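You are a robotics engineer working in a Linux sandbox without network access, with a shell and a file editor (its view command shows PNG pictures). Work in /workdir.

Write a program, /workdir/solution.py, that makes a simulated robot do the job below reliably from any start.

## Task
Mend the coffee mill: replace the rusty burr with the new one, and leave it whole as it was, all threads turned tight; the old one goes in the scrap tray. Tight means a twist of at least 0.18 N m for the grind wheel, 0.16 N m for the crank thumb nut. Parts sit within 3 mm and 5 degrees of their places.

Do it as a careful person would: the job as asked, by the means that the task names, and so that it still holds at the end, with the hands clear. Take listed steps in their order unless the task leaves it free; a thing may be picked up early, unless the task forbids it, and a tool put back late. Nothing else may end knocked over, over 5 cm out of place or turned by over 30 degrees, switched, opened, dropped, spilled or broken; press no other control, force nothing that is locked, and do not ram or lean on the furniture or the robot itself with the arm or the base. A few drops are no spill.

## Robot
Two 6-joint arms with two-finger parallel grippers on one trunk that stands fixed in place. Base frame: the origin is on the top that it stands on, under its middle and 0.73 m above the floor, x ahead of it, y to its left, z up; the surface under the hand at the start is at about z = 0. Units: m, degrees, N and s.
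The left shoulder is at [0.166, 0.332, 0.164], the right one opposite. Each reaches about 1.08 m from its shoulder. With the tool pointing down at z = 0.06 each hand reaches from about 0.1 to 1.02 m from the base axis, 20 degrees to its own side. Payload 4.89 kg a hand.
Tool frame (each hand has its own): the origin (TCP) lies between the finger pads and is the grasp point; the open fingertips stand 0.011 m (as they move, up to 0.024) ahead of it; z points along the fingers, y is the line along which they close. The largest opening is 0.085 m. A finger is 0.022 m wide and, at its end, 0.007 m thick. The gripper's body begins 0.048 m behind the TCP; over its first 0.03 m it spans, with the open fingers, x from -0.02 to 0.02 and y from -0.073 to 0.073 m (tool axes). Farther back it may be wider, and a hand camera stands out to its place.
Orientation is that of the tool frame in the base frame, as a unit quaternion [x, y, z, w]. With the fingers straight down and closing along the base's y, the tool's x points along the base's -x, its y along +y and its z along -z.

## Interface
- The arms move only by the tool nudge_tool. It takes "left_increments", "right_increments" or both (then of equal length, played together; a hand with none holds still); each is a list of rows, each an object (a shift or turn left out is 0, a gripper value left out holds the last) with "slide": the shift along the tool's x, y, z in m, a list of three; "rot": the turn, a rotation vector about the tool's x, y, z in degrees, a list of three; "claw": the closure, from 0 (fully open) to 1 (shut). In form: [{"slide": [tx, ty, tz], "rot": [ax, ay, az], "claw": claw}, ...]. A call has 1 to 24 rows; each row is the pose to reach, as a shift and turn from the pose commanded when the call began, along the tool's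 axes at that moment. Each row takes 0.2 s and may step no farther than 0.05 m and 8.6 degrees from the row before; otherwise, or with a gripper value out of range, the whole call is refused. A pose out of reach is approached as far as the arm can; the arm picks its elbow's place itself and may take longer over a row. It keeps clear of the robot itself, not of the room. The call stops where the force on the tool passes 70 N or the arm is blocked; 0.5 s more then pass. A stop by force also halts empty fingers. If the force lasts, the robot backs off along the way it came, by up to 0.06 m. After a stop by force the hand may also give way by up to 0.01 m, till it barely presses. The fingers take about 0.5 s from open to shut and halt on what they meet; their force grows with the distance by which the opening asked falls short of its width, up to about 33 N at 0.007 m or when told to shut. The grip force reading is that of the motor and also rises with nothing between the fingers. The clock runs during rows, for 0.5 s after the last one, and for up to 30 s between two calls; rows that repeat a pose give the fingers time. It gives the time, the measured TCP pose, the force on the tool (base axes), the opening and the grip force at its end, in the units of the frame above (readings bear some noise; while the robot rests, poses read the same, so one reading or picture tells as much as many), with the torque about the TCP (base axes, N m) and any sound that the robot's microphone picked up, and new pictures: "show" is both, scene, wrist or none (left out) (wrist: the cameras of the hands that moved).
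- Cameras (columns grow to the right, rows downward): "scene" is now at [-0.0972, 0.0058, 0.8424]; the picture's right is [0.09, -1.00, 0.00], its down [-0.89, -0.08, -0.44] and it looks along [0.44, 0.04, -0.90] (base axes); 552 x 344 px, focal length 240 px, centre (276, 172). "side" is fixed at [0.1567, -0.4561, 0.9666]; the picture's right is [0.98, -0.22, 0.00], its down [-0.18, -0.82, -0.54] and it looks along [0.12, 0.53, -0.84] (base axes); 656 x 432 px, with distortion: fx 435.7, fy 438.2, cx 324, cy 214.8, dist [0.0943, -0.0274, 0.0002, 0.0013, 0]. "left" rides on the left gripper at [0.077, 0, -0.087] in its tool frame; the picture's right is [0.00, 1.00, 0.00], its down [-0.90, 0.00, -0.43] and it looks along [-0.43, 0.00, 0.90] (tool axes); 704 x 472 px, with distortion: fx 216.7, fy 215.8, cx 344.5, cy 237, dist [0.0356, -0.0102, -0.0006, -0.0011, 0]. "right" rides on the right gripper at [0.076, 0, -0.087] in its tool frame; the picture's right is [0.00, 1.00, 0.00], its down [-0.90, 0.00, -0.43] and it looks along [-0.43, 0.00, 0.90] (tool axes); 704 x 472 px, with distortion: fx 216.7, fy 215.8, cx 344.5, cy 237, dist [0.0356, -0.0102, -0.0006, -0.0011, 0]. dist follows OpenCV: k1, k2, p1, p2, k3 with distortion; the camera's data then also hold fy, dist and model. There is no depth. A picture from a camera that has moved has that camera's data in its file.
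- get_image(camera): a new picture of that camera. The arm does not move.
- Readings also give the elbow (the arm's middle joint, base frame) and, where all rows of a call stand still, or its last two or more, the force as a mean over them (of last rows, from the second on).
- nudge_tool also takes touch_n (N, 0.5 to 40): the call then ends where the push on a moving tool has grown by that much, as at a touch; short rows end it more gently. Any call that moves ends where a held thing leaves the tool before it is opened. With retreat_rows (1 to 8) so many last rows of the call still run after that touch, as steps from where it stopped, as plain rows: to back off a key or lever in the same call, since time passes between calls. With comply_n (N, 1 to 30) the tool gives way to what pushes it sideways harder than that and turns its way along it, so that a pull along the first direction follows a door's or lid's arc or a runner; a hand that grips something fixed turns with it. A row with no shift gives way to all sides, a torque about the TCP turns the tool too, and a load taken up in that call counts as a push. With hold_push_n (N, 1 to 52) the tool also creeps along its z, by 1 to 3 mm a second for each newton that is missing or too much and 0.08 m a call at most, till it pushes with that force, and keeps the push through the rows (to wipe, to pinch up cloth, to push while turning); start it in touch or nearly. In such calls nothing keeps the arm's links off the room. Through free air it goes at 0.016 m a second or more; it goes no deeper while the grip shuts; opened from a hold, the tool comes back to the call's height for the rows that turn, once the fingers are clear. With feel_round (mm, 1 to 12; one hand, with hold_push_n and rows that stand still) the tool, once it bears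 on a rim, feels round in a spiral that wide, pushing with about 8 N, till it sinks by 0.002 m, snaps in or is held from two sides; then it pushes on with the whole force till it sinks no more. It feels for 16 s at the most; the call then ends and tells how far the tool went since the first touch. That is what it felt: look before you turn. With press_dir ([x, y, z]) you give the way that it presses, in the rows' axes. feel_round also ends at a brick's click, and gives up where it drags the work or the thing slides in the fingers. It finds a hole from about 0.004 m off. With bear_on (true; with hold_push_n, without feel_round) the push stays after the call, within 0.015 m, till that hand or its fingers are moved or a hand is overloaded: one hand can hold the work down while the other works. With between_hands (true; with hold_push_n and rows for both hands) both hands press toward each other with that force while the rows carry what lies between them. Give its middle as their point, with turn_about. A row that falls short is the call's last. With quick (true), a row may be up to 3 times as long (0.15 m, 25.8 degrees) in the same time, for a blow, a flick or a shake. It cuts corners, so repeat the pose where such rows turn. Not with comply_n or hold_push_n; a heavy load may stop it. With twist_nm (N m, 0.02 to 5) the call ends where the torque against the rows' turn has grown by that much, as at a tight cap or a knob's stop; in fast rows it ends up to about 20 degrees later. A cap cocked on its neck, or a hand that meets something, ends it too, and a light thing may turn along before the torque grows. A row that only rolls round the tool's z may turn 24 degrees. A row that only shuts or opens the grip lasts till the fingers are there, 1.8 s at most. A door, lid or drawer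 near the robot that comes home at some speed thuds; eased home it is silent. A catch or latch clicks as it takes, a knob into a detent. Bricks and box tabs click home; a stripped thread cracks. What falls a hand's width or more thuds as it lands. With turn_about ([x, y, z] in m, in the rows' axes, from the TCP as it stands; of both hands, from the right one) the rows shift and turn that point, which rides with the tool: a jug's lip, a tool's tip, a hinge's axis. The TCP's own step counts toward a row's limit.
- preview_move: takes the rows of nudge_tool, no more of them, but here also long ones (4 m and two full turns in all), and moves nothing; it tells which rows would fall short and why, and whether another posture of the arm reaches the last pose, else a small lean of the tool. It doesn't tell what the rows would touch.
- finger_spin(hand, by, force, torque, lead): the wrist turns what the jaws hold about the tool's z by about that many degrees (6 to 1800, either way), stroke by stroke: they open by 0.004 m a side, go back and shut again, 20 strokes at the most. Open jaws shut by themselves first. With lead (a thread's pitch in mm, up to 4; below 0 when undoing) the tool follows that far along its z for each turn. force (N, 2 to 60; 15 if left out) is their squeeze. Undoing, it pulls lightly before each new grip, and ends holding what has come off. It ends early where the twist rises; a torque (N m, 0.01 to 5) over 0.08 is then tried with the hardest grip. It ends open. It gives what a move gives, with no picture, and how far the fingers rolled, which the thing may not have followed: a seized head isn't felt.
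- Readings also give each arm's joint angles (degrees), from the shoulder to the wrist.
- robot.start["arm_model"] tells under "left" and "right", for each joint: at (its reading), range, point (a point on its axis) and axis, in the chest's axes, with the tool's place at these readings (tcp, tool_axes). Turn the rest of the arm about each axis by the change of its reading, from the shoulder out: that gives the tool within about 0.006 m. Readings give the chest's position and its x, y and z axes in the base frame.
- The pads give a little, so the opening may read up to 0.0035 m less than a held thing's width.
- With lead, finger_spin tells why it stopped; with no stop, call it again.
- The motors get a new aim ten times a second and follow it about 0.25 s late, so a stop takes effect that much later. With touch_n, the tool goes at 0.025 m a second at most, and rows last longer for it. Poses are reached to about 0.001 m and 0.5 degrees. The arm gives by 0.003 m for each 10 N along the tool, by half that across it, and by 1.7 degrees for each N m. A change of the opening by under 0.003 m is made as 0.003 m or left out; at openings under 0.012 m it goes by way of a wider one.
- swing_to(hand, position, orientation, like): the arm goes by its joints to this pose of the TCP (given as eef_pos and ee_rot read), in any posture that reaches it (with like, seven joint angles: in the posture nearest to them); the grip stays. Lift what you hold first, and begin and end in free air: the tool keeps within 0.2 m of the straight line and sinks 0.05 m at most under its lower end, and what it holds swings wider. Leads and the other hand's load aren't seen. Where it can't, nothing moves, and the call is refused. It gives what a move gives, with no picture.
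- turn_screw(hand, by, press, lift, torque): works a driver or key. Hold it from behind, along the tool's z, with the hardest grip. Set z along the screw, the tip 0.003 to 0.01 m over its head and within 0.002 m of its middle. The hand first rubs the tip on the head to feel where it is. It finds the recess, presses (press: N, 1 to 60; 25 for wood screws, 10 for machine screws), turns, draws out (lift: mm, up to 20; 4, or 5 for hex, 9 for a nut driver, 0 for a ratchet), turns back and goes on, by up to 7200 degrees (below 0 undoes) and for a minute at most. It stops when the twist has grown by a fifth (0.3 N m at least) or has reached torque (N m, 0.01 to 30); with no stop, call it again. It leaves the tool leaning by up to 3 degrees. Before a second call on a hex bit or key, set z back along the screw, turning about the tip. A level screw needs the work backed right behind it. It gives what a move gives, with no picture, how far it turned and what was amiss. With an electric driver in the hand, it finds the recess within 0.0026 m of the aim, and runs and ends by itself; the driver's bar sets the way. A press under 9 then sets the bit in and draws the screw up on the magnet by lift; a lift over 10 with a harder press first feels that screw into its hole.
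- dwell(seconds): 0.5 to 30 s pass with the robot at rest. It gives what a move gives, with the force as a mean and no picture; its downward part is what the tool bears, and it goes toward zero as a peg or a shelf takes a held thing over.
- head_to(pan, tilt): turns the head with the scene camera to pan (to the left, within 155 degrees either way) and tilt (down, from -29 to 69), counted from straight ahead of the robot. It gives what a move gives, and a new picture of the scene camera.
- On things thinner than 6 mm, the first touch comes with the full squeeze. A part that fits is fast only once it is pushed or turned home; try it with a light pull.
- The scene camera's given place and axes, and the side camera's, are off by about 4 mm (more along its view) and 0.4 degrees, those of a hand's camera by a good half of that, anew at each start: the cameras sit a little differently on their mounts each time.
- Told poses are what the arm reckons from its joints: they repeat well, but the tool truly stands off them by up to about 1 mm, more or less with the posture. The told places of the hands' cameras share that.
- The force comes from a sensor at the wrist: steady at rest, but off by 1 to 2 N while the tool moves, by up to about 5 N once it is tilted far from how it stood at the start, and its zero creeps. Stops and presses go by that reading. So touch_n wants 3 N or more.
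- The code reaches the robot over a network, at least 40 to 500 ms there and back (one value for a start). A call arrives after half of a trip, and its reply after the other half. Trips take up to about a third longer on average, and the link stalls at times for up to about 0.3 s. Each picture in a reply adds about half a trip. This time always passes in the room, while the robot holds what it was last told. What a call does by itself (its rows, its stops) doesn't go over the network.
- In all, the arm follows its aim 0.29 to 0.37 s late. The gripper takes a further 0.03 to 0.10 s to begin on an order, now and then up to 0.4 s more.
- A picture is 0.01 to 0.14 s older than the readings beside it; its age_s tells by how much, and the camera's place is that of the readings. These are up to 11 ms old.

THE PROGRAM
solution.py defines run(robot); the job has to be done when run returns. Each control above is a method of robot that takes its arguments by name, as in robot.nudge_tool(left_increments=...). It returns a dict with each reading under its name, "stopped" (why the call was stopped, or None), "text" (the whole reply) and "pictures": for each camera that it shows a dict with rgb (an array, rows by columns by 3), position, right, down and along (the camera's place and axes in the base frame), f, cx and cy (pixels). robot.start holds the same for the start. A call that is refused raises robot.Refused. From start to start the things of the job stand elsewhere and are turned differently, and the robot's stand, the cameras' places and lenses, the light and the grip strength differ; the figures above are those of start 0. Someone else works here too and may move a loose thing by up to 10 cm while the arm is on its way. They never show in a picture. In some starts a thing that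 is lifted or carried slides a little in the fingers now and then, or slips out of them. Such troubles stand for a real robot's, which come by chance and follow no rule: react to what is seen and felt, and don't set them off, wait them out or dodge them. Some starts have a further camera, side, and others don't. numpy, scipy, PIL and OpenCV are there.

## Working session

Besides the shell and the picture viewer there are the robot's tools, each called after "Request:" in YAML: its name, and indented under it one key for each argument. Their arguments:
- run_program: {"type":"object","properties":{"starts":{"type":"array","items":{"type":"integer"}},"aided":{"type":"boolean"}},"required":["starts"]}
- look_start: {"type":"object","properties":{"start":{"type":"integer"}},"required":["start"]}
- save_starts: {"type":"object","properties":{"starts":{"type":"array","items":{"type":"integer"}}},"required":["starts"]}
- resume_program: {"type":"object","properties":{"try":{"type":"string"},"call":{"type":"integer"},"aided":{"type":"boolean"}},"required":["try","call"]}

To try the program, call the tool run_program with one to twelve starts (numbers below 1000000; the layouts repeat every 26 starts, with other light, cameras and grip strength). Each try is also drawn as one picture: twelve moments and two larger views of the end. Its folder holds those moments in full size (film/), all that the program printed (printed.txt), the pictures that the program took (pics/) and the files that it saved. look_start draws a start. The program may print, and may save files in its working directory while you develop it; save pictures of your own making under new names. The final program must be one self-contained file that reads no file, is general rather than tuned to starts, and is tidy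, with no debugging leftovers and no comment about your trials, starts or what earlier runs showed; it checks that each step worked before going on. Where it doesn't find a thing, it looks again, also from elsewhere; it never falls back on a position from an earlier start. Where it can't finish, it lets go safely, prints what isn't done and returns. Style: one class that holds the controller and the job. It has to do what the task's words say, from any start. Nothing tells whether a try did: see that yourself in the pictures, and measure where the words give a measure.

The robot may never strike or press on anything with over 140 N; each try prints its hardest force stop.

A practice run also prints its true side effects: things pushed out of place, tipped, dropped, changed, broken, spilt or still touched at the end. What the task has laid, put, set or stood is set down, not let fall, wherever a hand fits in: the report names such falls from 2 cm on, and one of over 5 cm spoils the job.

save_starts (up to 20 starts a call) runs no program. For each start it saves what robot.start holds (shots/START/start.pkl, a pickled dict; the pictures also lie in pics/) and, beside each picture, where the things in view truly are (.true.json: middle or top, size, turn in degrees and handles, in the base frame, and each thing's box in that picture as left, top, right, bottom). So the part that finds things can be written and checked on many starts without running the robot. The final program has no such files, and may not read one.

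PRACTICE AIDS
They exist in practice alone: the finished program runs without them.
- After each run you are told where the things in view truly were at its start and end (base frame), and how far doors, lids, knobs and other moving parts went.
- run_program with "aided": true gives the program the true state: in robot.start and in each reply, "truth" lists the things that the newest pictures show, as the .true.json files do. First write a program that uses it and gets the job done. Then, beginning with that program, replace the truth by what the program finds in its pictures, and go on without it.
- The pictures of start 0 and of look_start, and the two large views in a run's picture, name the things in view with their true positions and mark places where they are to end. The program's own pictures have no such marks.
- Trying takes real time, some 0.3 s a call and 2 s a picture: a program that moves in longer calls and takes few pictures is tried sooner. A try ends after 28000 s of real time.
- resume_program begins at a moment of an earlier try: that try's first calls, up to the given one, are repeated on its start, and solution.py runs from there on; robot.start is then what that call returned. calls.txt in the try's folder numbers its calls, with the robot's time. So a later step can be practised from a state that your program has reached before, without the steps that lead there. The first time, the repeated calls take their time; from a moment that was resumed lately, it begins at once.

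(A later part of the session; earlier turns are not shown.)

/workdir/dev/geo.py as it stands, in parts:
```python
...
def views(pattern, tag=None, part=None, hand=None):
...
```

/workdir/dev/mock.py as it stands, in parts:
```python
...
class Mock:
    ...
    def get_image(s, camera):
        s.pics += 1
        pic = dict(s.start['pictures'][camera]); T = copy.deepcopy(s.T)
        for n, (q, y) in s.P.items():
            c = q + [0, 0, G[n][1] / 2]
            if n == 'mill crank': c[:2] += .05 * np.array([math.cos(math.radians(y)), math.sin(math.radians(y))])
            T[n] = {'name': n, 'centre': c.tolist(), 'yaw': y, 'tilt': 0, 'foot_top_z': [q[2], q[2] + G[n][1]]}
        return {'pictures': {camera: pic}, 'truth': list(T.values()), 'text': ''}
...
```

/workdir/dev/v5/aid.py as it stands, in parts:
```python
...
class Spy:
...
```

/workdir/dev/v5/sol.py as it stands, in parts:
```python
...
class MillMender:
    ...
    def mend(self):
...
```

```bash
cd /workdir && cat dev/v5/aid.py dev/v5/drop.py; ls runs | tail -30
```

```text
import json, sys, time, traceback
TN = {'thumb nut': 'crank thumb nut', 'crank': 'mill crank', 'collar': 'lock collar', 'wheel': 'grind wheel', 'hopper': 'mill hopper',
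      'rusty burr': 'rusty burr', 'new burr': 'new burr'}
SKIP = ('nudge', 'move', 'rise', 'call', 'look', 'look_from', 'look_from_any', '<listcomp>', '<lambda>', '<genexpr>', 'mend', 'run', 'wrapped', 'probe', 'persist')


def callers():
    fr = sys._getframe(1); names = []; part = ''
    while fr and fr.f_code.co_name != 'run':
        if fr.f_code.co_name not in SKIP and fr.f_code.co_name not in names[-1:]: names.append(fr.f_code.co_name)
        if not part and isinstance(fr.f_locals.get('name'), str) and fr.f_locals.get('name') in TN: part = fr.f_locals['name']
        fr = fr.f_back
    return names, part


class Spy:
    def __init__(self, robot):
        self._r = robot; self.n = 0; self.start = robot.start; self.Refused = robot.Refused; self.log = open('calls.log', 'w'); self.last = None; self.t = 0; self.cpu = time.process_time(); self.odd = 0
    def __getattr__(self, k):
        f = getattr(self._r, k)
        def call(**kw):
            cpu = time.process_time() - self.cpu
            if cpu > 2: self.log.write('# cpu %.1f %s\n' % (cpu, callers()))
            r = f(**kw); self.n += 1; self.last = r
            if k in ('nudge_tool', 'swing_to'):
                h = kw.get('hand') or ('right' if 'right_increments' in kw else 'left')
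                names, part = callers(); g = lambda v: ' '.join('%g' % x for x in v); self.t = r['time']
                extra = [l for l in r['text'].split('\n') if not l.startswith(('time:', 'left_', 'right_', 'chest', 'head pan', 'stops so far', 'hardest press')) and 'joints allow' not in l]
                self.log.write('%d t%.0f %s %s %s [%s] F[%s] M[%s] w%.1f j %.0f %.0f %.0f %s\n' % (self.n, r['time'], part, '<'.join(names[:3]), h[0], g(r[h + '_eef_pos']), g(r[h + '_force']), g(r[h + '_moment']), r[h + '_width'] * 1000, *[r[h + '_joint angles'][i] for i in (0, 1, 6)], ' | '.join(extra)[:200]))
                self.log.flush()
                odd = [l for l in extra if 'by as much as was asked' not in l and 'torque grew' not in l and 'heard: thud' not in l and 'left the tool' not in l]
                if odd and self.odd < 12:
                    self.odd += 1
                    print('!', self.n, part, '<'.join(names[:3]), ' | '.join(odd).replace('approached as far as the arm can', '')[:130])
            if k == 'preview_move' and 'fall short' in r['text']:
                self.log.write('%d preview %s %s\n' % (self.n, callers()[0][2:4], ' | '.join(l for l in r['text'].split('\n') if not l.startswith(('time:', 'left_', 'right_', 'chest', 'head pan', 'stops so far', 'hardest press')))[:400]))
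            self.cpu = time.process_time()
            return r
        return call


def tilt_of(place):
    return math.degrees(math.acos(np.clip(place.axes[2, 2], -1, 1)))


class Watched(MillMender):
    PROBE = True
    def __init__(self, robot):
        super().__init__(robot); self.T = {}; self.out = open('views.jsonl', 'w'); self.held = set(); self.ref = None; self.fresh = set()
    def note(self, s, show=False):
        self.robot.log.write('# %s\n' % s); self.robot.log.flush()
        if show: print(self.robot.n, s)
    def hub(self, name):
        t = self.T[TN[name]]
        return np.array(t['centre'][:2]) - (0.05 * along(t['yaw']) if name == 'crank' else 0)
    def look(self, hand, tag=None):
        view = super().look(hand); truth = self.robot.last.get('truth', []); names, part = callers()
        loads = [TN.get(n.name) for n in self.load.values() if n]
        self.held |= set(loads)
        for t in truth:
            c = t.get('centre', t.get('top')); o = self.T.get(t['name'])
            if o and t['name'] not in self.held and distance(c[:2], o.get('centre', o.get('top'))[:2]) > 0.008 and 'drawer' not in t['name']:
                self.note('MOVED %s %s %s -> %s %s tilt %s' % (t['name'], o.get('centre', o.get('top')), o.get('yaw'), c, t.get('yaw'), t.get('tilt')), True)
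            self.T[t['name']] = t
            if t['name'] not in loads: self.held.discard(t['name'])
        self.out.write(json.dumps({'n': self.robot.n, 'hand': hand, 'tag': tag or [n for n in names if n not in ('look_down', 'view_mill')][0], 'part': part, 'load': self.load[hand] and self.load[hand].name, 'pos': list(self.state[hand + '_eef_pos']), 'rot': list(self.state[hand + '_ee_rot']),
                                   'width': self.state[hand + '_width'], 'mount': self.mounting[hand].tolist(), 'wood': self.wood[hand].tolist(), 'truth': truth}) + '\n'); self.out.flush()
        return view
    def probe(self, hand, tag):
        if not self.PROBE or not self.load[hand] or not self.T or not self.load[hand].proper: return
        name = self.load[hand].name
        self.look(hand, tag); t = self.T[TN[name]]; p, R = self.measured(hand)
        local = R.T @ (np.r_[self.hub(name), t['centre'][2]] - p) * 1000; yaw = wrap(t['yaw'] - self.pose(hand)[3])
        if tag == 'gripped': self.ref = local, t['tilt'], yaw
        slid = abs(local - self.ref[0]).max() > 1.8 or abs(t['tilt'] - self.ref[1]) > 2.5 or abs(wrap(yaw - self.ref[2])) > 3
        self.note('%s %s %s inhand %s (was %s) tilt %s dyaw %.0f' % ('SLID' if slid else '', name, tag, local.round(1), self.ref[0].round(1), t['tilt'], wrap(yaw - self.ref[2])), slid)
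        if slid: self.ref = local, t['tilt'], yaw
    def take(self, hand, name, place, grasp):
        ok = super().take(hand, name, place, grasp)
        if not grasp.proper: self.note('pinch %s %s w%.0f -> %s' % (name, (grasp.pose * [1000, 1000, 1000, 1, 1, 1]).round().astype(int), grasp.width * 1000, ok), True)
        if name == 'mill': self.note('mill %s %s %s; true %s' % (placed(0.2015 * UP, place).round(3), round(tilt_of(place)), SHARES, self.T.get('crank thumb nut')), True)
        if ok: self.held |= set(TN.values()) | {'coffee mill body'} if name == 'mill' else {TN[name]}; self.probe(hand, 'gripped')
        elif grasp.proper: self.note('no grip on %s' % name, True)
        return ok
    def holds(self, hand):
        load = self.load[hand]; ok = super().holds(hand)
        if load and not ok: self.note('LOST %s at %s in %s' % (load.name, self.pose(hand)[:3].round(3), callers()[0][1:3]), True)
        return ok
    def lift_off(self, hand):
        self.probe(hand, 'gripped'); return super().lift_off(hand)
    def slide_on(self, hand):
        self.probe(hand, 'hover'); n = self.robot.n; part = PARTS[self.load[hand].name]; ok = super().slide_on(hand)
        self.note('slide_on %s calls %d bottom %.4f' % (ok, self.robot.n - n, self.bottom(hand) - part.seat - 6 * part.pitch if self.load[hand] else 0), not ok); return ok
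    def screw_on(self, hand):
        part = PARTS[self.load[hand].name]; ok = super().screw_on(hand)
        self.note('screw_on %s Mz %.2f bottom %.4f' % (ok, self.state[hand + '_moment'][2], self.bottom(hand) - part.seat if self.load[hand] else 0), not ok); return ok
    def set_down(self, hand, pose):
        load = self.load[hand]
        self.note('set_down %s %s tilt %.0f' % (load.name, (pose * [1000, 1000, 1000, 1, 1, 1]).round().astype(int), tilt_of(self.carried(hand, pose))), not load.proper)
        return super().set_down(hand, pose)
    def travel(self, hand, goal, opening=None):
        width = max(opening or 0, self.state[hand + '_width']); poses = self.route(hand, goal, width); things = self.obstacles()
        g = [self.clearance(hand, p, things, width) for p in poses]
        if min(g) < 0.005 or self.load[hand]: self.note('route z %s gaps %s' % ((poses[:, 2] * 100).round().astype(int), (np.array(g) * 1000).round().astype(int)))
        return super().travel(hand, goal, opening)
    def calibrate(self, hand):
        super().calibrate(hand); self.note('mount %s' % (self.mounting[hand] * 1000).round(1))
    def survey(self):
        ok = super().survey(); self.note('survey %s %s' % (ok, self.mill), not ok)
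        cv2.imwrite('room.png', np.clip(np.hstack([self.bare_room[::-1, ::-1], self.table_room[::-1, ::-1]]) * 1500, 0, 255).astype(np.uint8))
        return ok
    def measure_mill(self, hand):
        super().measure_mill(hand); b = self.T.get('coffee mill body')
        if not b: return
        top = None
        for n in ('rusty burr', 'new burr') + STACK:
            if TN[n] in self.T and 0.1 < self.T[TN[n]]['foot_top_z'][0] < 0.205 and distance(self.hub(n), b['centre'][:2]) < 0.006: top = n
        e = (self.mill - b['centre'][:2]) * 1000; d = wrap(self.mill_yaw - b['yaw'])
        mine = self.mounted[-1] if self.mounted else None
        self.note('mill err %s yaw %.1f top %s / %s' % (e.round(1), d, mine, top), abs(e).max() > 3 or abs(d) > 4 or top != mine)
    def tumble(self, hand):
        n = self.robot.n; super().tumble(hand); self.note('tumble calls %d' % (self.robot.n - n), True)
    def persist(self, hand, step, *a):
        def wrapped(*a):
            try: return step(*a)
            except RuntimeError as trouble: self.note('RETRY %s' % trouble, True); raise
        return super().persist(hand, wrapped, *a)
    def tip_up(self, hand, name):
        ok = super().tip_up(hand, name); self.note('tip_up %s' % ok, True); return ok
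    def inspect(self, hand, name, xy, floors, *a):
        score, place = super().inspect(hand, name, xy, floors, *a); floor = floors[0]
        self.note('inspect %s %s %.3f share %s -> %s' % (name, xy.round(3), floor, ' '.join(SHARES), place and centre_of(name, place).round(3))); SHARES.clear()
        return score, place
    def find(self, hand, name):
        n = self.robot.n; place = super().find(hand, name)
        if self.T:
            t = self.T.get(TN[name])
            if not place:
                self.note('NOT FOUND %s (true %s) calls %d' % (name, t and (t['centre'], t['tilt']), self.robot.n - n), True); return place
            up = is_upright(place)
            e = (place.origin[:2] - self.hub(name) if up else centre_of(name, place) - t['centre'][:2]) * 1000
            d = wrap(bearing(place.axes[:, 0]) - t['yaw'], PARTS[name].period) if PARTS[name].period and up else 0
            self.note('found %s at %s err %s yaw %.1f floor %.3f/%.3f tilt %.0f/%s calls %d' % (name, centre_of(name, place).round(3), e.round(1), d, floor_of(name, place), t['foot_top_z'][0], tilt_of(place), t['tilt'], self.robot.n - n),
                      abs(e).max() > 3 or abs(d) > 3 or t['tilt'] > 5 or not up or abs(floor_of(name, place) - t['foot_top_z'][0]) > 0.002 or self.robot.n - n > 25)
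        return place


SHARES = []
_best_place, _colour_share = best_place, colour_share
def best_place(*a):
    place, share = _best_place(*a); SHARES.append('%.2f/%.0f' % (share[0] / share[1], tilt_of(place))); return place, share
def colour_share(*a):
    share = _colour_share(*a); SHARES.append('c%.2f' % share); return share


def run(robot):
    try:
        Watched(Spy(robot)).mend()
    except Exception:
        print(traceback.format_exc()[-700:])


class Dropper(Watched):
    PROBE = False
    CHANCE = {'thumb nut': 0.3, 'crank': 0.3, 'collar': 0.3, 'wheel': 0.3, 'hopper': 0.3, 'rusty burr': 0.3, 'new burr': 0.5}
    def __init__(self, robot):
        super().__init__(robot); self.rng = np.random.default_rng(int(abs(self.state['right_eef_pos'][0]) * 1e5 + self.state['left_eef_pos'][1] * 1e4 + SEED) % 9973); self.dropped = {}
    def travel(self, hand, goal, opening=None):
        load = self.load[hand]
        if load and self.holds(hand) and self.dropped.get(load.name, 0) < 1 and self.rng.random() < self.CHANCE[load.name]:
            self.dropped[load.name] = self.dropped.get(load.name, 0) + 1
            poses = self.route(hand, goal, self.state[hand + '_width']); fine = [poses[0]]
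            for p in poses[1:]:
                fine += list(np.linspace(fine[-1], p, 2 + int(distance(p[:3], fine[-1][:3]) / 0.036))[1:])
            poses = fine; k = self.rng.integers(1, max(2, len(poses) - 1))
            if self.rng.random() < NEARBY: k = self.rng.integers(0, 2) + (len(poses) - 3) * (distance(goal[:2], self.mill) < 0.05); k = max(k, 1)
            self.move(hand, poses[0])
            if k > 6: self.move(hand, *poses[1:k - 3], step=0.046)
            rows = self.rows(hand, poses[k - 3 if k > 6 else 1:k + 2]); rows[-min(2, len(rows))]['claw'] = 1 - (load.width + 0.025) / FULL_OPENING
            self.nudge(hand, rows); self.jaws(hand, 0); print('drop', end=' ')
            return False
        return super().travel(hand, goal, opening)

SEED, NEARBY = 1, 0.4
def run(robot):
    try:
        Dropper(Spy(robot)).mend()
    except Exception:
        print(traceback.format_exc()[-700:])
028_start137
028_start139
028_start140
028_start141
029_start135
029_start141
030_start135
031_start132
031_start135
031_start137
031_start141
032_start8
033_start142
033_start143
033_start144
033_start145
034_start60
034_start8
035_start60
035_start8
036_start142
036_start143
036_start144
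036_start145
037_start138
037_start142
037_start144
037_start145
037_start146
037_start147
```

```bash
cd /workdir && cat dev/v5/sol.py dev/v5/aid.py > solution.py
```

```text
(no output)
```

Request:
run_program:
  starts: [148,149,150,151,152,153]
  aided: true

```text
start 148: the simulator could not run this start; take another

start 149: the simulator could not run this start; take another

start 150: the simulator could not run this start; take another

start 151: the simulator could not run this start; take another

start 152: the simulator could not run this start; take another

start 153: the simulator could not run this start; take another
```

```bash
cd /workdir; ls -la runs | tail -5; python3 -c "import solution; print('ok')"; df -h /workdir /tmp | cat; du -sh runs; free -m
```

```text
drwxr-xr-x  4 agent agent 4096 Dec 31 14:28 038_start149
drwxr-xr-x  4 agent agent 4096 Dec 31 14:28 038_start150
drwxr-xr-x  4 agent agent 4096 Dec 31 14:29 038_start151
drwxr-xr-x  4 agent agent 4096 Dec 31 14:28 038_start152
drwxr-xr-x  4 agent agent 4096 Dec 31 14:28 038_start153
ok
Filesystem      Size  Used Avail Use% Mounted on
/dev/vda        252G  4.1G   78G   5% /
/dev/vda        252G  4.1G   78G   5% /
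2.5G	runs
               total        used        free      shared  buff/cache   available
Mem:            3984         391        3407          13         422        3592
Swap:              0           0           0
```

```bash
cd /workdir && ls -la runs/038_start148 runs/038_start148/* runs/038_start151 | head -50; cat runs/038_start148/printed.txt runs/038_start148/calls.txt 2>/dev/null | head
```

```text
-rw-r--r-- 1 agent agent 22719 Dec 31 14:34 runs/038_start148/calls.log
-rw-r--r-- 1 agent agent     0 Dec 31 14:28 runs/038_start148/printed.txt
-rw-r--r-- 1 agent agent 17821 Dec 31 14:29 runs/038_start148/room.png
-rw-r--r-- 1 agent agent 91364 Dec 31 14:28 runs/038_start148/solution.py
-rw-r--r-- 1 agent agent 69503 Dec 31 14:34 runs/038_start148/views.jsonl

runs/038_start148:
total 236
drwxr-xr-x  4 agent agent  4096 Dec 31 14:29 .
drwxr-xr-x 95 agent agent  4096 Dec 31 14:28 ..
drwxr-xr-x  2 agent agent 12288 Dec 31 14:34 .link
-rw-r--r--  1 agent agent 22719 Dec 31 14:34 calls.log
drwxr-xr-x  2 agent agent  4096 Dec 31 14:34 pics
-rw-r--r--  1 agent agent     0 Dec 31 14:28 printed.txt
-rw-r--r--  1 agent agent 17821 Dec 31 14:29 room.png
-rw-r--r--  1 agent agent 91364 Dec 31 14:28 solution.py
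-rw-r--r--  1 agent agent 69503 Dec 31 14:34 views.jsonl

runs/038_start148/pics:
total 17720
drwxr-xr-x 2 agent agent   4096 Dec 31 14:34 .
drwxr-xr-x 4 agent agent   4096 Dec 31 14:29 ..
-rw-r--r-- 1 agent agent    276 Jan  1  1970 000_left.json
-rw-r--r-- 1 agent agent 488636 Jan  1  1970 000_left.png
-rw-r--r-- 1 agent agent    276 Jan  1  1970 000_right.json
-rw-r--r-- 1 agent agent 459031 Jan  1  1970 000_right.png
-rw-r--r-- 1 agent agent    196 Jan  1  1970 000_scene.json
-rw-r--r-- 1 agent agent 284858 Jan  1  1970 000_scene.png
-rw-r--r-- 1 agent agent    275 Jan  1  1970 000_side.json
-rw-r--r-- 1 agent agent 334707 Jan  1  1970 000_side.png
-rw-r--r-- 1 agent agent    278 Jan  1  1970 006_right.json
-rw-r--r-- 1 agent agent 456926 Jan  1  1970 006_right.png
-rw-r--r-- 1 agent agent    276 Jan  1  1970 009_right.json
-rw-r--r-- 1 agent agent 464619 Jan  1  1970 009_right.png
-rw-r--r-- 1 agent agent    277 Jan  1  1970 011_right.json
-rw-r--r-- 1 agent agent 465776 Jan  1  1970 011_right.png
-rw-r--r-- 1 agent agent    278 Jan  1  1970 015_right.json
-rw-r--r-- 1 agent agent 483346 Jan  1  1970 015_right.png
-rw-r--r-- 1 agent agent    280 Jan  1  1970 018_right.json
-rw-r--r-- 1 agent agent 485699 Jan  1  1970 018_right.png
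-rw-r--r-- 1 agent agent    282 Jan  1  1970 022_right.json
-rw-r--r-- 1 agent agent 473285 Jan  1  1970 022_right.png
-rw-r--r-- 1 agent agent    278 Jan  1  1970 027_right.json
-rw-r--r-- 1 agent agent 478248 Jan  1  1970 027_right.png
-rw-r--r-- 1 agent agent    281 Jan  1  1970 033_right.json
-rw-r--r-- 1 agent agent 457693 Jan  1  1970 033_right.png
-rw-r--r-- 1 agent agent    279 Jan  1  1970 039_right.json
-rw-r--r-- 1 agent agent 486043 Jan  1  1970 039_right.png
-rw-r--r-- 1 agent agent    283 Jan  1  1970 047_right.json
-rw-r--r-- 1 agent agent 454668 Jan  1  1970 047_right.png
```

Request:
run_program:
  starts: [154]
  aided: true

```text
start 154: the program ran to its end; ended at 904 s after 501 calls; force stops 0; side effects: none; picture: runs/039_start154/film.png
truly, at the start (base frame, m): coffee mill body middle [0.204, -0.129, 0.102], turned -35.0 degrees; new burr middle [0.247, -0.322, 0.02], turned -85.0 degrees; mill hopper middle [0.204, -0.129, 0.133], turned -35.0 degrees; lock collar middle [0.204, -0.129, 0.176], turned -35.0 degrees; mill crank middle [0.245, -0.157, 0.203], turned -35.0 degrees; grind wheel middle [0.204, -0.129, 0.168], turned -35.0 degrees; crank thumb nut middle [0.204, -0.129, 0.201], turned -35.0 degrees; rusty burr middle [0.204, -0.129, 0.119], turned -35.0 degrees; cmill scrap top [0.26, 0.258, 0.004], turned -100.0 degrees; coffee mill leaflet middle [0.647, -0.03, 0.133], turned -88.0 degrees
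truly, at the end (base frame, m): coffee mill body middle [0.204, -0.134, 0.102], turned -37.0 degrees; new burr middle [0.204, -0.134, 0.119], turned -47.0 degrees; mill hopper middle [0.204, -0.134, 0.133], turned -36.0 degrees; lock collar middle [0.204, -0.134, 0.176], turned -36.0 degrees; mill crank middle [0.243, -0.165, 0.203], turned -39.0 degrees; grind wheel middle [0.204, -0.134, 0.167], turned 107.0 degrees; crank thumb nut middle [0.204, -0.134, 0.201], turned -136.0 degrees; rusty burr middle [0.268, 0.252, 0.02], turned -148.0 degrees; cmill scrap top [0.26, 0.258, 0.004], turned -100.0 degrees; coffee mill drawer middle [0.192, -0.151, 0.028], slid to 0.0 (shut 0.0, open 0.06); blue parts tray middle [0.247, -0.323, 0.006], turned -85.0 degrees
truly, parts that move: coffee mill drawer slides from 0 (shut) to 60 (open) mm: 0 at the start, 0 to 0 on the way, 0 at the end
206 LOST rusty burr at [ 0.208 -0.121  0.16 ] in ['lift_off', 'take_off']
The mill is mended and the rusty burr is in the scrap tray.
```

```bash
cd /workdir && for d in runs/038_*; do echo $d; tail -n 1 $d/calls.log | cut -c1-170; stat -c %y $d/calls.log; done; ps aux | grep -c python
```

```text
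runs/038_start148
#  rusty burr gripped inhand [-5.9 -0.2 28.2] (was [-5.9 -0.2 28.2]) tilt 0 dyaw 0
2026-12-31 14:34:44.990518386 +0000
runs/038_start149
210 t408 rusty burr travel<set_down<scrap_rusty_burr l [0.2822 0.2664 0.0655] F[1.8 0.3 0.2] M[-0.11 0.17 0] w21.3 j 15 -1 -18 
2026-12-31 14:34:44.012852424 +0000
runs/038_start150
# route z [27 27 27 27 21 17 17 17 17 13 11  9  9 20 20] gaps [25 25 20 28 28 20 20 20 26 32 35 37 48 83 83]
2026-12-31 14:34:45.658518411 +0000
runs/038_start151
211 t397 rusty burr travel<take<take_off l [0.3787 -0.1719 0.2403] F[0.7 -1.5 0.3] M[0.22 0.1 -0.12] w35.2 j 40 23 76 
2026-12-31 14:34:45.239426071 +0000
runs/038_start152
204 t404 rusty burr travel<find_scrap_tray<scrap_rusty_burr l [0.3557 -0.1255 0.2743] F[-1.1 -0.4 -0.4] M[0.09 -0.18 -0.03] w20.7 j 38 14 81 
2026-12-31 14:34:43.542518333 +0000
runs/038_start153
213 t410 rusty burr travel<set_down<scrap_rusty_burr l [0.2737 0.4207 0.087] F[-0.6 -0.8 -1.8] M[0.09 -0.05 -0.06] w21.8 j -24 -13 -21 
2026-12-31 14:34:45.978570497 +0000
2
```

Request:
run_program:
  starts: [155,156,157,158,159,160]
  aided: true

```text
start 155: the program ran to its end; ended at 819 s after 488 calls; force stops 0; side effects: none; picture: runs/040_start155/film.png
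truly, at the start (base frame, m): coffee mill body middle [0.291, -0.169, 0.102], turned -45.0 degrees; new burr middle [0.211, -0.422, 0.02], turned -102.0 degrees; mill hopper middle [0.291, -0.169, 0.133], turned -45.0 degrees; lock collar middle [0.291, -0.169, 0.176], turned -45.0 degrees; mill crank middle [0.326, -0.203, 0.203], turned -45.0 degrees; grind wheel middle [0.291, -0.169, 0.168], turned -45.0 degrees; crank thumb nut middle [0.291, -0.169, 0.201], turned -45.0 degrees; rusty burr middle [0.291, -0.169, 0.119], turned -45.0 degrees; cmill scrap top [0.247, 0.263, 0.004], turned -60.0 degrees; coffee mill leaflet middle [0.652, -0.118, 0.133], turned -91.0 degrees
truly, at the end (base frame, m): coffee mill body middle [0.291, -0.168, 0.102], turned -45.0 degrees; new burr middle [0.291, -0.168, 0.119], turned -55.0 degrees; mill hopper middle [0.291, -0.168, 0.133], turned -45.0 degrees; lock collar middle [0.292, -0.168, 0.176], turned -44.0 degrees; mill crank middle [0.325, -0.204, 0.203], turned -48.0 degrees; grind wheel middle [0.291, -0.168, 0.167], turned 109.0 degrees; crank thumb nut middle [0.291, -0.168, 0.201], turned -167.0 degrees; rusty burr middle [0.257, 0.258, 0.02], turned -132.0 degrees; cmill scrap top [0.247, 0.263, 0.004], turned -60.0 degrees; coffee mill drawer middle [0.277, -0.182, 0.028], slid to 0.0 (shut 0.0, open 0.06); coffee mill leaflet middle [0.652, -0.118, 0.133], turned -91.0 degrees
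truly, parts that move: coffee mill drawer slides from 0 (shut) to 60 (open) mm: 0 at the start, 0 to 0 on the way, 0 at the end
410 SLID crank hover inhand [-1.5  0.4  8.2] (was [-0.7 -1.   3.7]) tilt 4 dyaw -0
The mill is mended and the rusty burr is in the scrap tray.

start 156: the program ran to its end; ended at 1046 s after 505 calls; force stops 0; side effects: none; picture: runs/040_start156/film.png
truly, at the start (base frame, m): coffee mill body middle [0.273, 0.167, 0.102], turned -110.0 degrees; new burr middle [0.251, -0.239, 0.02], turned -114.0 degrees; mill hopper middle [0.273, 0.167, 0.133], turned -110.0 degrees; lock collar middle [0.273, 0.167, 0.176], turned -110.0 degrees; mill crank middle [0.256, 0.121, 0.203], turned -110.0 degrees; grind wheel middle [0.273, 0.167, 0.168], turned -110.0 degrees; crank thumb nut middle [0.273, 0.167, 0.201], turned -110.0 degrees; rusty burr middle [0.273, 0.167, 0.119], turned -110.0 degrees; cmill scrap top [0.236, 0.407, 0.004], turned -73.0 degrees; coffee mill leaflet middle [0.656, 0.07, 0.133], turned -92.0 degrees; coffee mill drawer middle [0.253, 0.175, 0.028], slid to 0.0 (shut 0.0, open 0.06)
truly, at the end (base frame, m): coffee mill body middle [0.28, 0.159, 0.102], turned -113.0 degrees; new burr middle [0.281, 0.159, 0.119], turned 150.0 degrees; mill hopper middle [0.281, 0.158, 0.133], turned -113.0 degrees; lock collar middle [0.28, 0.159, 0.176], turned -112.0 degrees; mill crank middle [0.258, 0.115, 0.203], turned -117.0 degrees; grind wheel middle [0.28, 0.159, 0.167], turned 31.0 degrees; crank thumb nut middle [0.28, 0.159, 0.201], turned 22.0 degrees; rusty burr middle [0.245, 0.402, 0.02], turned -66.0 degrees; cmill scrap top [0.236, 0.407, 0.004], turned -73.0 degrees;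 coffee mill drawer middle [0.261, 0.167, 0.028], slid to 0.0 (shut 0.0, open 0.06); coffee mill leaflet middle [0.656, 0.07, 0.133], turned -92.0 degrees; scrap tray middle [0.236, 0.407, 0.015], turned -73.0 degrees
truly, parts that move: coffee mill drawer slides from 0 (shut) to 60 (open) mm: 0 at the start, 0 to 0 on the way, 0 at the end
456 SLID thumb nut hover inhand [-0.2 -0.1 17.5] (was [ 0.8 -0.2 17.1]) tilt 0 dyaw 5
The mill is mended and the rusty burr is in the scrap tray.

start 157: the program ran to its end; ended at 1127 s after 568 calls; force stops 0; side effects: none; picture: runs/040_start157/film.png
truly, at the start (base frame, m): coffee mill body middle [0.283, 0.18, 0.102], turned -112.0 degrees; new burr middle [0.213, -0.283, 0.02], turned -93.0 degrees; mill hopper middle [0.283, 0.18, 0.133], turned -112.0 degrees; lock collar middle [0.283, 0.18, 0.176], turned -112.0 degrees; mill crank middle [0.264, 0.134, 0.203], turned -112.0 degrees; grind wheel middle [0.283, 0.18, 0.168], turned -112.0 degrees; crank thumb nut middle [0.283, 0.18, 0.201], turned -112.0 degrees; rusty burr middle [0.283, 0.18, 0.119], turned -112.0 degrees; cmill scrap top [0.233, 0.384, 0.004], turned -101.0 degrees; coffee mill drawer middle [0.263, 0.188, 0.028], slid to 0.0 (shut 0.0, open 0.06); coffee mill leaflet middle [0.632, 0.172, 0.133], turned -95.0 degrees; scrap tray middle [0.233, 0.384, 0.015], turned -101.0 degrees
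truly, at the end (base frame, m): coffee mill body middle [0.284, 0.181, 0.102], turned -113.0 degrees; new burr middle [0.284, 0.181, 0.119], turned 175.0 degrees; mill hopper middle [0.284, 0.181, 0.133], turned -114.0 degrees; lock collar middle [0.284, 0.181, 0.176], turned -25.0 degrees; mill crank middle [0.262, 0.137, 0.203], turned -117.0 degrees; grind wheel middle [0.284, 0.181, 0.167], turned 27.0 degrees; crank thumb nut middle [0.284, 0.181, 0.201], turned 24.0 degrees; rusty burr middle [0.241, 0.377, 0.02], turned -81.0 degrees; cmill scrap top [0.233, 0.384, 0.004], turned -101.0 degrees; coffee mill drawer middle [0.265, 0.189, 0.028], slid to 0.0 (shut 0.0, open 0.06); coffee mill leaflet middle [0.632, 0.172, 0.133], turned -95.0 degrees; scrap tray middle [0.233, 0.384, 0.015], turned -101.0 degrees
truly, parts that move: coffee mill drawer slides from 0 (shut) to 60 (open) mm: 0 at the start, 0 to 0 on the way, 0 at the end
281 LOST hopper at [ 0.49  -0.199  0.102] in ['pick_up', 'install']
313 LOST hopper at [ 0.466 -0.057  0.116] in ['fit', 'install']
337 found hopper at [ 0.509 -0.17 ] err [-0.6  2.7] yaw 0.0 floor 0.000/-0.021 tilt 62/62 calls 18
342 tip_up True
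346 MOVED mill hopper [0.51, -0.173, 0.039] -153.0 -> [0.494, -0.119, 0.03] -160.0 tilt 0
393 SLID wheel hover inhand [ 1.1  0.3 21. ] (was [ 0.4 -0.1 20.2]) tilt 0 dyaw 4
519 SLID thumb nut hover inhand [ 2.1  0.2 18. ] (was [ 1.7 -0.3 17.2]) tilt 0 dyaw 3
The mill is mended and the rusty burr is in the scrap tray.

start 158: the program ran to its end; ended at 914 s after 522 calls; force stops 0; side effects: none; picture: runs/040_start158/film.png
truly, at the start (base frame, m): coffee mill body middle [0.18, -0.05, 0.102], turned -80.0 degrees; new burr middle [0.207, -0.473, 0.02], turned -59.0 degrees; mill hopper middle [0.18, -0.05, 0.133], turned -80.0 degrees; lock collar middle [0.18, -0.05, 0.176], turned -80.0 degrees; mill crank middle [0.189, -0.099, 0.203], turned -80.0 degrees; grind wheel middle [0.18, -0.05, 0.168], turned -80.0 degrees; crank thumb nut middle [0.18, -0.05, 0.201], turned -80.0 degrees; rusty burr middle [0.18, -0.05, 0.119], turned -80.0 degrees; cmill scrap top [0.278, 0.256, 0.004], turned -79.0 degrees; coffee mill leaflet middle [0.643, 0.026, 0.133], turned -95.0 degrees; scrap tray middle [0.278, 0.256, 0.015], turned -79.0 degrees
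truly, at the end (base frame, m): coffee mill body middle [0.189, -0.049, 0.102], turned -81.0 degrees; new burr middle [0.189, -0.05, 0.119], turned 33.0 degrees; mill hopper middle [0.189, -0.049, 0.133], turned -80.0 degrees; lock collar middle [0.189, -0.049, 0.176], turned 101.0 degrees; mill crank middle [0.194, -0.098, 0.203], turned -84.0 degrees; grind wheel middle [0.189, -0.049, 0.167], turned -43.0 degrees; crank thumb nut middle [0.189, -0.049, 0.201], turned 24.0 degrees; rusty burr middle [0.289, 0.25, 0.02], turned 173.0 degrees; cmill scrap top [0.278, 0.256, 0.004], turned -79.0 degrees; coffee mill drawer middle [0.168, -0.053, 0.028], slid to 0.0 (shut 0.0, open 0.06); scrap tray middle [0.278, 0.256, 0.015], turned -79.0 degrees
truly, parts that move: coffee mill drawer slides from 0 (shut) to 60 (open) mm: 0 at the start, 0 to 0 on the way, 0 at the end
317 no grip on wheel
321 MOVED grind wheel [0.381, -0.11, 0.005] -102.0 -> [0.306, -0.086, 0.005] -104.0 tilt 0
343 found wheel at [ 0.307 -0.086] err [0.9 0.1] yaw 0.0 floor 0.000/0.000 tilt 0/0 calls 26
The mill is mended and the rusty burr is in the scrap tray.

start 159: the program ran to its end; ended at 914 s after 495 calls; force stops 0; side effects: none; picture: runs/040_start159/film.png
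truly, at the start (base frame, m): coffee mill body middle [0.196, -0.099, 0.102], turned -76.0 degrees; new burr middle [0.226, -0.408, 0.02], turned -91.0 degrees; mill hopper middle [0.196, -0.099, 0.133], turned -76.0 degrees; mill crank middle [0.208, -0.147, 0.203], turned -76.0 degrees; grind wheel middle [0.196, -0.099, 0.168], turned -76.0 degrees; crank thumb nut middle [0.196, -0.099, 0.201], turned -76.0 degrees; rusty burr middle [0.196, -0.099, 0.119], turned -76.0 degrees; cmill scrap top [0.239, 0.301, 0.004], turned -71.0 degrees; coffee mill leaflet middle [0.639, -0.028, 0.133], turned -90.0 degrees
truly, at the end (base frame, m): coffee mill body middle [0.2, -0.095, 0.102], turned -77.0 degrees; new burr middle [0.2, -0.095, 0.119], turned -32.0 degrees; mill hopper middle [0.2, -0.095, 0.133], turned -77.0 degrees; lock collar middle [0.2, -0.095, 0.176], turned 102.0 degrees; mill crank middle [0.209, -0.143, 0.203], turned -80.0 degrees; grind wheel middle [0.2, -0.095, 0.167], turned 58.0 degrees; crank thumb nut middle [0.2, -0.095, 0.201], turned 49.0 degrees; rusty burr middle [0.248, 0.298, 0.02], turned -177.0 degrees; cmill scrap top [0.239, 0.301, 0.004], turned -71.0 degrees; coffee mill drawer middle [0.179, -0.099, 0.028], slid to 0.0 (shut 0.0, open 0.06)
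truly, parts that move: coffee mill drawer slides from 0 (shut) to 60 (open) mm: 0 at the start, 0 to 0 on the way, 0 at the end
450 SLID thumb nut hover inhand [ 1.6 -0.8 18.2] (was [ 1.3  1.1 17.6]) tilt 1 dyaw 1
The mill is mended and the rusty burr is in the scrap tray.

start 160: the program ran to its end; ended at 890 s after 542 calls; force stops 0; side effects: none; picture: runs/040_start160/film.png
truly, at the start (base frame, m): coffee mill body middle [0.368, -0.18, 0.102], turned -93.0 degrees; new burr middle [0.259, -0.331, 0.02], turned -107.0 degrees; mill hopper middle [0.368, -0.18, 0.133], turned -93.0 degrees; lock collar middle [0.368, -0.18, 0.176], turned -93.0 degrees; mill crank middle [0.366, -0.23, 0.203], turned -93.0 degrees; grind wheel middle [0.368, -0.18, 0.168], turned -93.0 degrees; crank thumb nut middle [0.368, -0.18, 0.201], turned -93.0 degrees; rusty burr middle [0.368, -0.18, 0.119], turned -93.0 degrees; cmill scrap top [0.274, 0.375, 0.004], turned -60.0 degrees; coffee mill leaflet middle [0.62, 0.079, 0.133], turned -100.0 degrees
truly, at the end (base frame, m): coffee mill body middle [0.373, -0.179, 0.102], turned -94.0 degrees; new burr middle [0.373, -0.179, 0.119], turned -96.0 degrees; mill hopper middle [0.373, -0.179, 0.133], turned -95.0 degrees; lock collar middle [0.373, -0.179, 0.176], turned -94.0 degrees; mill crank middle [0.367, -0.228, 0.203], turned -97.0 degrees; grind wheel middle [0.373, -0.179, 0.167], turned 20.0 degrees; crank thumb nut middle [0.373, -0.179, 0.201], turned 158.0 degrees; rusty burr middle [0.284, 0.375, 0.02], turned -142.0 degrees; cmill scrap top [0.274, 0.375, 0.004], turned -60.0 degrees; coffee mill drawer middle [0.353, -0.178, 0.028], slid to 0.0 (shut 0.0, open 0.06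); coffee mill leaflet middle [0.62, 0.079, 0.133], turned -100.0 degrees; blue parts tray middle [0.259, -0.331, 0.006], turned -107.0 degrees
truly, parts that move: coffee mill drawer slides from 0 (shut) to 60 (open) mm: 0 at the start, 0 to 0 on the way, 0 at the end
99 LOST collar at [ 0.37  -0.179  0.215] in ['lift_off', 'take_off']
330 LOST wheel at [ 0.457 -0.265  0.151] in ['fit', 'install']
The mill is mended and the rusty burr is in the scrap tray.
```

```bash
cd /workdir && cat > dev/t/cy.py <<'E'
import json,sys,glob
for d in sys.argv[1:]:
    out=[]
    for l in open(d+'/views.jsonl'):
        v=json.loads(l); T={t['name']:t for t in v['truth']}
        if 'mill crank' in T and 'coffee mill body' in T and v['n']>380 and v['tag']=='measure_mill':
            c,b=T['mill crank'],T['coffee mill body']
            if c['centre'][2]>0.19: out.append((v['n'],v['part'],c['yaw']-b['yaw'],b['yaw'],T.get('lock collar',{}).get('yaw',999)-b['yaw']))
    print(d,out)
E
python3 dev/t/cy.py runs/039* runs/040*; grep -n "thumb nut" runs/040_start156/calls.log | tail -62 | cut -c1-190
```

```text
runs/039_start154 [(438, 'crank', 0.0, -37.0, 3.0), (500, 'thumb nut', -2.0, -37.0, 1.0)]
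runs/040_start155 [(421, 'crank', 0.0, -45.0, 3.0), (487, 'thumb nut', -3.0, -45.0, 1.0)]
runs/040_start156 [(430, 'crank', -1.0, -111.0, 3.0), (504, 'thumb nut', -4.0, -113.0, 1.0)]
runs/040_start157 [(493, 'crank', 0.0, -113.0, 92.0), (567, 'thumb nut', -4.0, -113.0, 88.0)]
runs/040_start158 [(457, 'crank', 0.0, -81.0, 184.0), (521, 'thumb nut', -3.0, -81.0, 182.0)]
runs/040_start159 [(428, 'crank', 0.0, -77.0, 183.0), (494, 'thumb nut', -3.0, -77.0, 179.0)]
runs/040_start160 [(463, 'crank', 0.0, -94.0, 2.0), (541, 'thumb nut', -3.0, -94.0, 0.0)]
419:443 t912 thumb nut travel<inspect<find r [0.4109 -0.0034 0.0944] F[0.9 0.3 0.1] M[-0.04 0.12 0.01] w60.5 j 36 16 -22 
420:# inspect thumb nut [ 0.31 -0.03] 0.000 share 0.83/0 c0.72 c1.00 c0.57 -> [ 0.311 -0.03 ]
421:# found thumb nut at [ 0.311 -0.03 ] err [1.1 0.2] yaw 0.0 floor 0.000/0.000 tilt 0/0 calls 14
422:446 t915 thumb nut travel<take<pick_up r [0.3114 -0.0303 0.0691] F[0.5 0.2 0] M[-0.03 0.07 -0.01] w38.4 j 40 8 -17 
423:447 t916 thumb nut travel<take<pick_up r [0.3111 -0.0302 0.0483] F[1.1 0.3 -0.1] M[-0.03 0.12 -0.01] w38.4 j 40 11 -17 
424:448 t919 thumb nut take<pick_up<install r [0.3113 -0.0301 0.0264] F[0.3 0.1 0] M[-0.01 0.03 0.01] w38.4 j 40 14 -17 
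425:449 t920 thumb nut jaws<take<pick_up r [0.3113 -0.0302 0.0261] F[0.6 0.1 -0.1] M[-0.04 0.08 0.01] w24.0 j 40 14 -17 
426:#  thumb nut gripped inhand [ 0.8 -0.2 17.1] (was [ 0.8 -0.2 17.1]) tilt 1 dyaw 0
427:451 t922 thumb nut pick_up<install r [0.3111 -0.0302 0.0563] F[0.6 0 -1.2] M[0.01 0.06 -0.02] w24.0 j 40 10 -17 
429:452 t924 thumb nut travel<fit<install r [0.3112 -0.0304 0.0716] F[0.7 0 -0.8] M[0 0.08 -0.01] w24.0 j 40 8 -17 
430:453 t929 thumb nut travel<fit<install r [0.2876 0.1338 0.251] F[0.5 -0.2 -0.9] M[0.03 0.05 0] w23.7 j 55 14 -146 
431:454 t931 thumb nut travel<fit<install r [0.2797 0.1588 0.2586] F[0.4 -0.4 -0.6] M[0.05 0.05 -0.01] w23.7 j 57 16 -166 
432:455 t932 thumb nut travel<fit<install r [0.2801 0.1591 0.2395] F[0.8 -0.1 -0.5] M[0.01 0.11 0] w23.7 j 57 17 -166 
433:# SLID thumb nut hover inhand [-0.2 -0.1 17.5] (was [ 0.8 -0.2 17.1]) tilt 0 dyaw 5
434:457 t937 thumb nut lower<slide_on<fit r [0.2794 0.1593 0.2287] F[-0.1 0.3 0.3] M[0.02 0.05 0.01] w23.7 j 57 17 -166 stopped in row 15 (right hand): the force on the tool changed by as mu
435:458 t938 thumb nut wiggle<slide_on<fit r [0.2795 0.1592 0.2287] F[-3 1.2 2.7] M[0.02 0.18 0.03] w23.7 j 57 17 -166 
436:459 t944 thumb nut wiggle<slide_on<fit r [0.2789 0.1588 0.2264] F[-1.9 1.1 -0.5] M[0.02 0.11 0] w23.0 j 57 17 -166 
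437:460 t946 thumb nut lower<slide_on<fit r [0.2788 0.159 0.225] F[-2.9 1 0.5] M[0.01 0.11 -0.02] w23.0 j 57 17 -166 stopped in row 5 (right hand): the force on the tool changed by as much a
439:461 t947 thumb nut screw_on<fit<install r [0.279 0.159 0.225] F[-2.7 0.9 0] M[0.03 0.15 -0.01] w23.0 j 57 17 -166 
440:462 t951 thumb nut roll<screw_on<fit r [0.2803 0.1588 0.224] F[0.9 0 3.1] M[-0.02 0.06 0.02] w22.7 j 57 17 166 
441:463 t953 thumb nut jaws<screw_on<fit r [0.2805 0.1587 0.2227] F[0.7 0.2 -0.2] M[-0.03 0.1 0.01] w35.8 j 57 17 166 
442:464 t957 thumb nut roll<screw_on<fit r [0.2805 0.1587 0.2225] F[0.6 -0.1 -0.3] M[-0.01 0.08 0.01] w35.8 j 57 18 -166 
443:465 t958 thumb nut jaws<screw_on<fit r [0.2803 0.1589 0.223] F[0.8 0.2 0.2] M[-0.01 0.15 -0.01] w23.7 j 57 18 -166 
444:466 t962 thumb nut roll<screw_on<fit r [0.2805 0.158 0.2223] F[0.3 -2.7 0.2] M[-0.01 0.05 0.03] w23.7 j 57 17 166 
445:467 t964 thumb nut jaws<screw_on<fit r [0.28 0.159 0.2221] F[0.5 0.1 -0.2] M[-0.01 0.06 0] w35.5 j 57 18 166 
446:468 t968 thumb nut roll<screw_on<fit r [0.28 0.1591 0.222] F[0.7 0.2 -0.3] M[-0.02 0.08 -0.01] w35.5 j 57 18 -166 
447:469 t969 thumb nut jaws<screw_on<fit r [0.2803 0.1589 0.2221] F[2.5 -1.1 0.2] M[-0.1 0.09 -0.01] w24.0 j 57 17 -166 
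448:470 t974 thumb nut roll<screw_on<fit r [0.2805 0.1589 0.2215] F[0.5 0.3 -0.2] M[-0.07 0.06 0.01] w24.0 j 57 18 166 
449:471 t975 thumb nut jaws<screw_on<fit r [0.2806 0.1589 0.2215] F[0.5 0.4 0] M[-0.06 0.07 -0.01] w35.8 j 57 18 166 
450:472 t979 thumb nut roll<screw_on<fit r [0.2805 0.1589 0.2213] F[0.6 0.1 -0.1] M[-0.01 0.07 -0.01] w35.8 j 57 17 -166 
451:473 t980 thumb nut jaws<screw_on<fit r [0.2805 0.1588 0.2215] F[0.8 -0.2 0.6] M[0 0.07 0] w23.7 j 57 17 -166 
452:474 t985 thumb nut roll<screw_on<fit r [0.2805 0.1587 0.2203] F[0.3 0 -0.4] M[0.01 0.03 0.04] w23.7 j 57 17 166 
453:475 t986 thumb nut jaws<screw_on<fit r [0.2806 0.1587 0.2203] F[0.4 0 -0.1] M[-0.01 0.05 0.01] w35.5 j 57 17 166 
454:476 t990 thumb nut roll<screw_on<fit r [0.2802 0.1587 0.2201] F[0.6 0 -0.2] M[0 0.06 0] w35.5 j 57 18 -166 
455:477 t992 thumb nut jaws<screw_on<fit r [0.2803 0.1586 0.2203] F[0.6 -0.1 0.1] M[-0.03 0.04 0] w22.7 j 57 18 -166 
456:478 t996 thumb nut roll<screw_on<fit r [0.2803 0.1583 0.2193] F[0.5 0.3 -0.2] M[-0.04 0.09 0.04] w22.7 j 57 17 166 
457:479 t998 thumb nut jaws<screw_on<fit r [0.2803 0.1584 0.2193] F[0.6 0.3 -0.2] M[-0.05 0.08 0] w35.8 j 57 17 166 
458:480 t1002 thumb nut roll<screw_on<fit r [0.2804 0.1585 0.2192] F[0.5 0.3 0] M[-0.04 0.07 0.01] w35.8 j 57 18 -166 
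459:481 t1003 thumb nut jaws<screw_on<fit r [0.2803 0.1587 0.2195] F[0.8 0.3 -0.2] M[0 0.1 -0.01] w23.7 j 57 18 -166 
460:482 t1008 thumb nut roll<screw_on<fit r [0.2805 0.1588 0.2188] F[0 -0.1 -0.3] M[0.01 0.02 0.03] w23.0 j 57 18 166 
461:483 t1009 thumb nut jaws<screw_on<fit r [0.2805 0.1588 0.2188] F[0.2 0 -0.1] M[-0.01 0.03 0.01] w35.8 j 57 18 166 
462:484 t1013 thumb nut roll<screw_on<fit r [0.2806 0.1589 0.2185] F[0.3 0 -0.3] M[0.01 0.04 0] w35.8 j 57 18 -166 
463:485 t1014 thumb nut jaws<screw_on<fit r [0.2806 0.1589 0.2187] F[0.4 0.6 0.1] M[-0.03 0.06 0] w23.7 j 57 18 -166 
464:486 t1016 thumb nut roll<screw_on<fit r [0.2806 0.1589 0.2185] F[0.4 0 -0.2] M[-0.01 0.04 0.03] w23.7 j 57 18 -88 
465:487 t1021 thumb nut roll<screw_on<fit r [0.2805 0.159 0.2181] F[0.3 -0.2 -0.2] M[0.04 0.03 -0.12] w23.7 j 57 18 7 stopped in row 17 (right hand): the torque grew by the amount asked; the
466:488 t1022 thumb nut tighten<screw_on<fit r [0.2805 0.159 0.2181] F[0.4 -0.5 2.2] M[0.01 0.09 -0.05] w23.7 j 57 18 7 
467:489 t1024 thumb nut roll<tighten<screw_on r [0.2806 0.159 0.2181] F[0.6 0.2 2.3] M[-0.04 0.06 0.09] w23.7 j 57 18 9 
468:490 t1025 thumb nut roll<tighten<screw_on r [0.2806 0.1591 0.218] F[0.2 0.1 2.7] M[-0.03 -0.01 0.05] w23.0 j 57 18 11 
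469:491 t1026 thumb nut roll<tighten<screw_on r [0.2807 0.1591 0.218] F[0.3 0 2.5] M[-0.01 0.04 0.05] w23.0 j 57 18 14 
470:492 t1027 thumb nut roll<tighten<screw_on r [0.2807 0.1592 0.2179] F[0.6 0.2 2.7] M[-0.04 0.07 0.13] w22.7 j 57 18 16 
471:493 t1029 thumb nut roll<tighten<screw_on r [0.2808 0.1592 0.2179] F[0.5 0.2 2.5] M[-0.08 0.04 0.14] w22.7 j 57 18 19 
472:494 t1030 thumb nut roll<tighten<screw_on r [0.2808 0.1592 0.2179] F[0.3 -0.2 2.5] M[-0.01 0.02 0.17] w22.7 j 57 18 21 
473:495 t1031 thumb nut roll<tighten<screw_on r [0.2808 0.1592 0.2179] F[0.5 -0.2 3.1] M[0 0.08 0.2] w22.7 j 57 18 24 
474:496 t1032 thumb nut roll<tighten<screw_on r [0.2809 0.1592 0.2179] F[0.6 0.1 2.4] M[0 0.07 0.2] w22.7 j 57 18 26 
475:497 t1034 thumb nut roll<tighten<screw_on r [0.2809 0.1592 0.2179] F[0.4 0 2.5] M[-0.04 0.05 0.24] w22.7 j 57 18 29 
476:498 t1035 thumb nut roll<tighten<screw_on r [0.2809 0.1592 0.2179] F[0.3 0 2.6] M[-0.04 0.05 0.25] w22.7 j 57 18 31 
477:499 t1036 thumb nut roll<tighten<screw_on r [0.2808 0.1591 0.2178] F[2.8 1.1 2.4] M[0.02 -0.01 0.29] w22.7 j 57 18 34 
478:500 t1037 thumb nut roll<tighten<screw_on r [0.2808 0.1591 0.2178] F[0.6 -0.1 2.9] M[-0.02 0.07 0.33] w22.7 j 57 18 36 
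480:501 t1039 thumb nut jaws<let_go<fit r [0.2808 0.1589 0.2166] F[0.3 -0.3 -0.2] M[0.05 0.03 0] w37.1 j 57 18 36 
481:502 t1041 thumb nut let_go<fit<install r [0.2809 0.1589 0.2598] F[0.3 0.1 -0.3] M[-0.01 0.03 0] w37.1 j 57 16 36 
482:503 t1044 thumb nut travel<view_mill<measure_mill r [0.3304 0.1002 0.2597] F[0.8 0.3 -0.5] M[-0.04 0.12 0] w60.2 j 49 12 99 
483:# mill err [ 1.6 -1.1] yaw 0.2 top thumb nut / thumb nut
```

```bash
cd /workdir && cat > dev/v5/cp.py <<'E'


class CrankProbe(Watched):
    PROBE = False
    def peek(self, tag):
        truth = self.robot.get_image(camera='scene').get('truth', []); T = {t['name']: t for t in truth}
        if 'mill crank' in T and 'coffee mill body' in T:
            c, b = T['mill crank'], T['coffee mill body']
            print('%s:%.2f:%.0f/%s/%s' % (tag, self.state['right_moment'][2], c['yaw'] - b['yaw'], c.get('tilt'), b['yaw']), end=' ')
    def roll(self, hand, degrees, *a, **k):
        load = self.load[hand]; on = load and load.name in ('crank', 'thumb nut') and 'new burr' in self.mounted
        if on and load.name == 'crank': self.peek('c0')
        ok = super().roll(hand, degrees, *a, **k)
        if on and (degrees > 0 or load.name == 'crank'): self.peek('%.0f' % degrees)
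        return ok

def run(robot):
    CrankProbe(Spy(robot)).mend()
E
cat dev/v5/sol.py dev/v5/aid.py dev/v5/cp.py > solution.py
```

```text
(no output)
```

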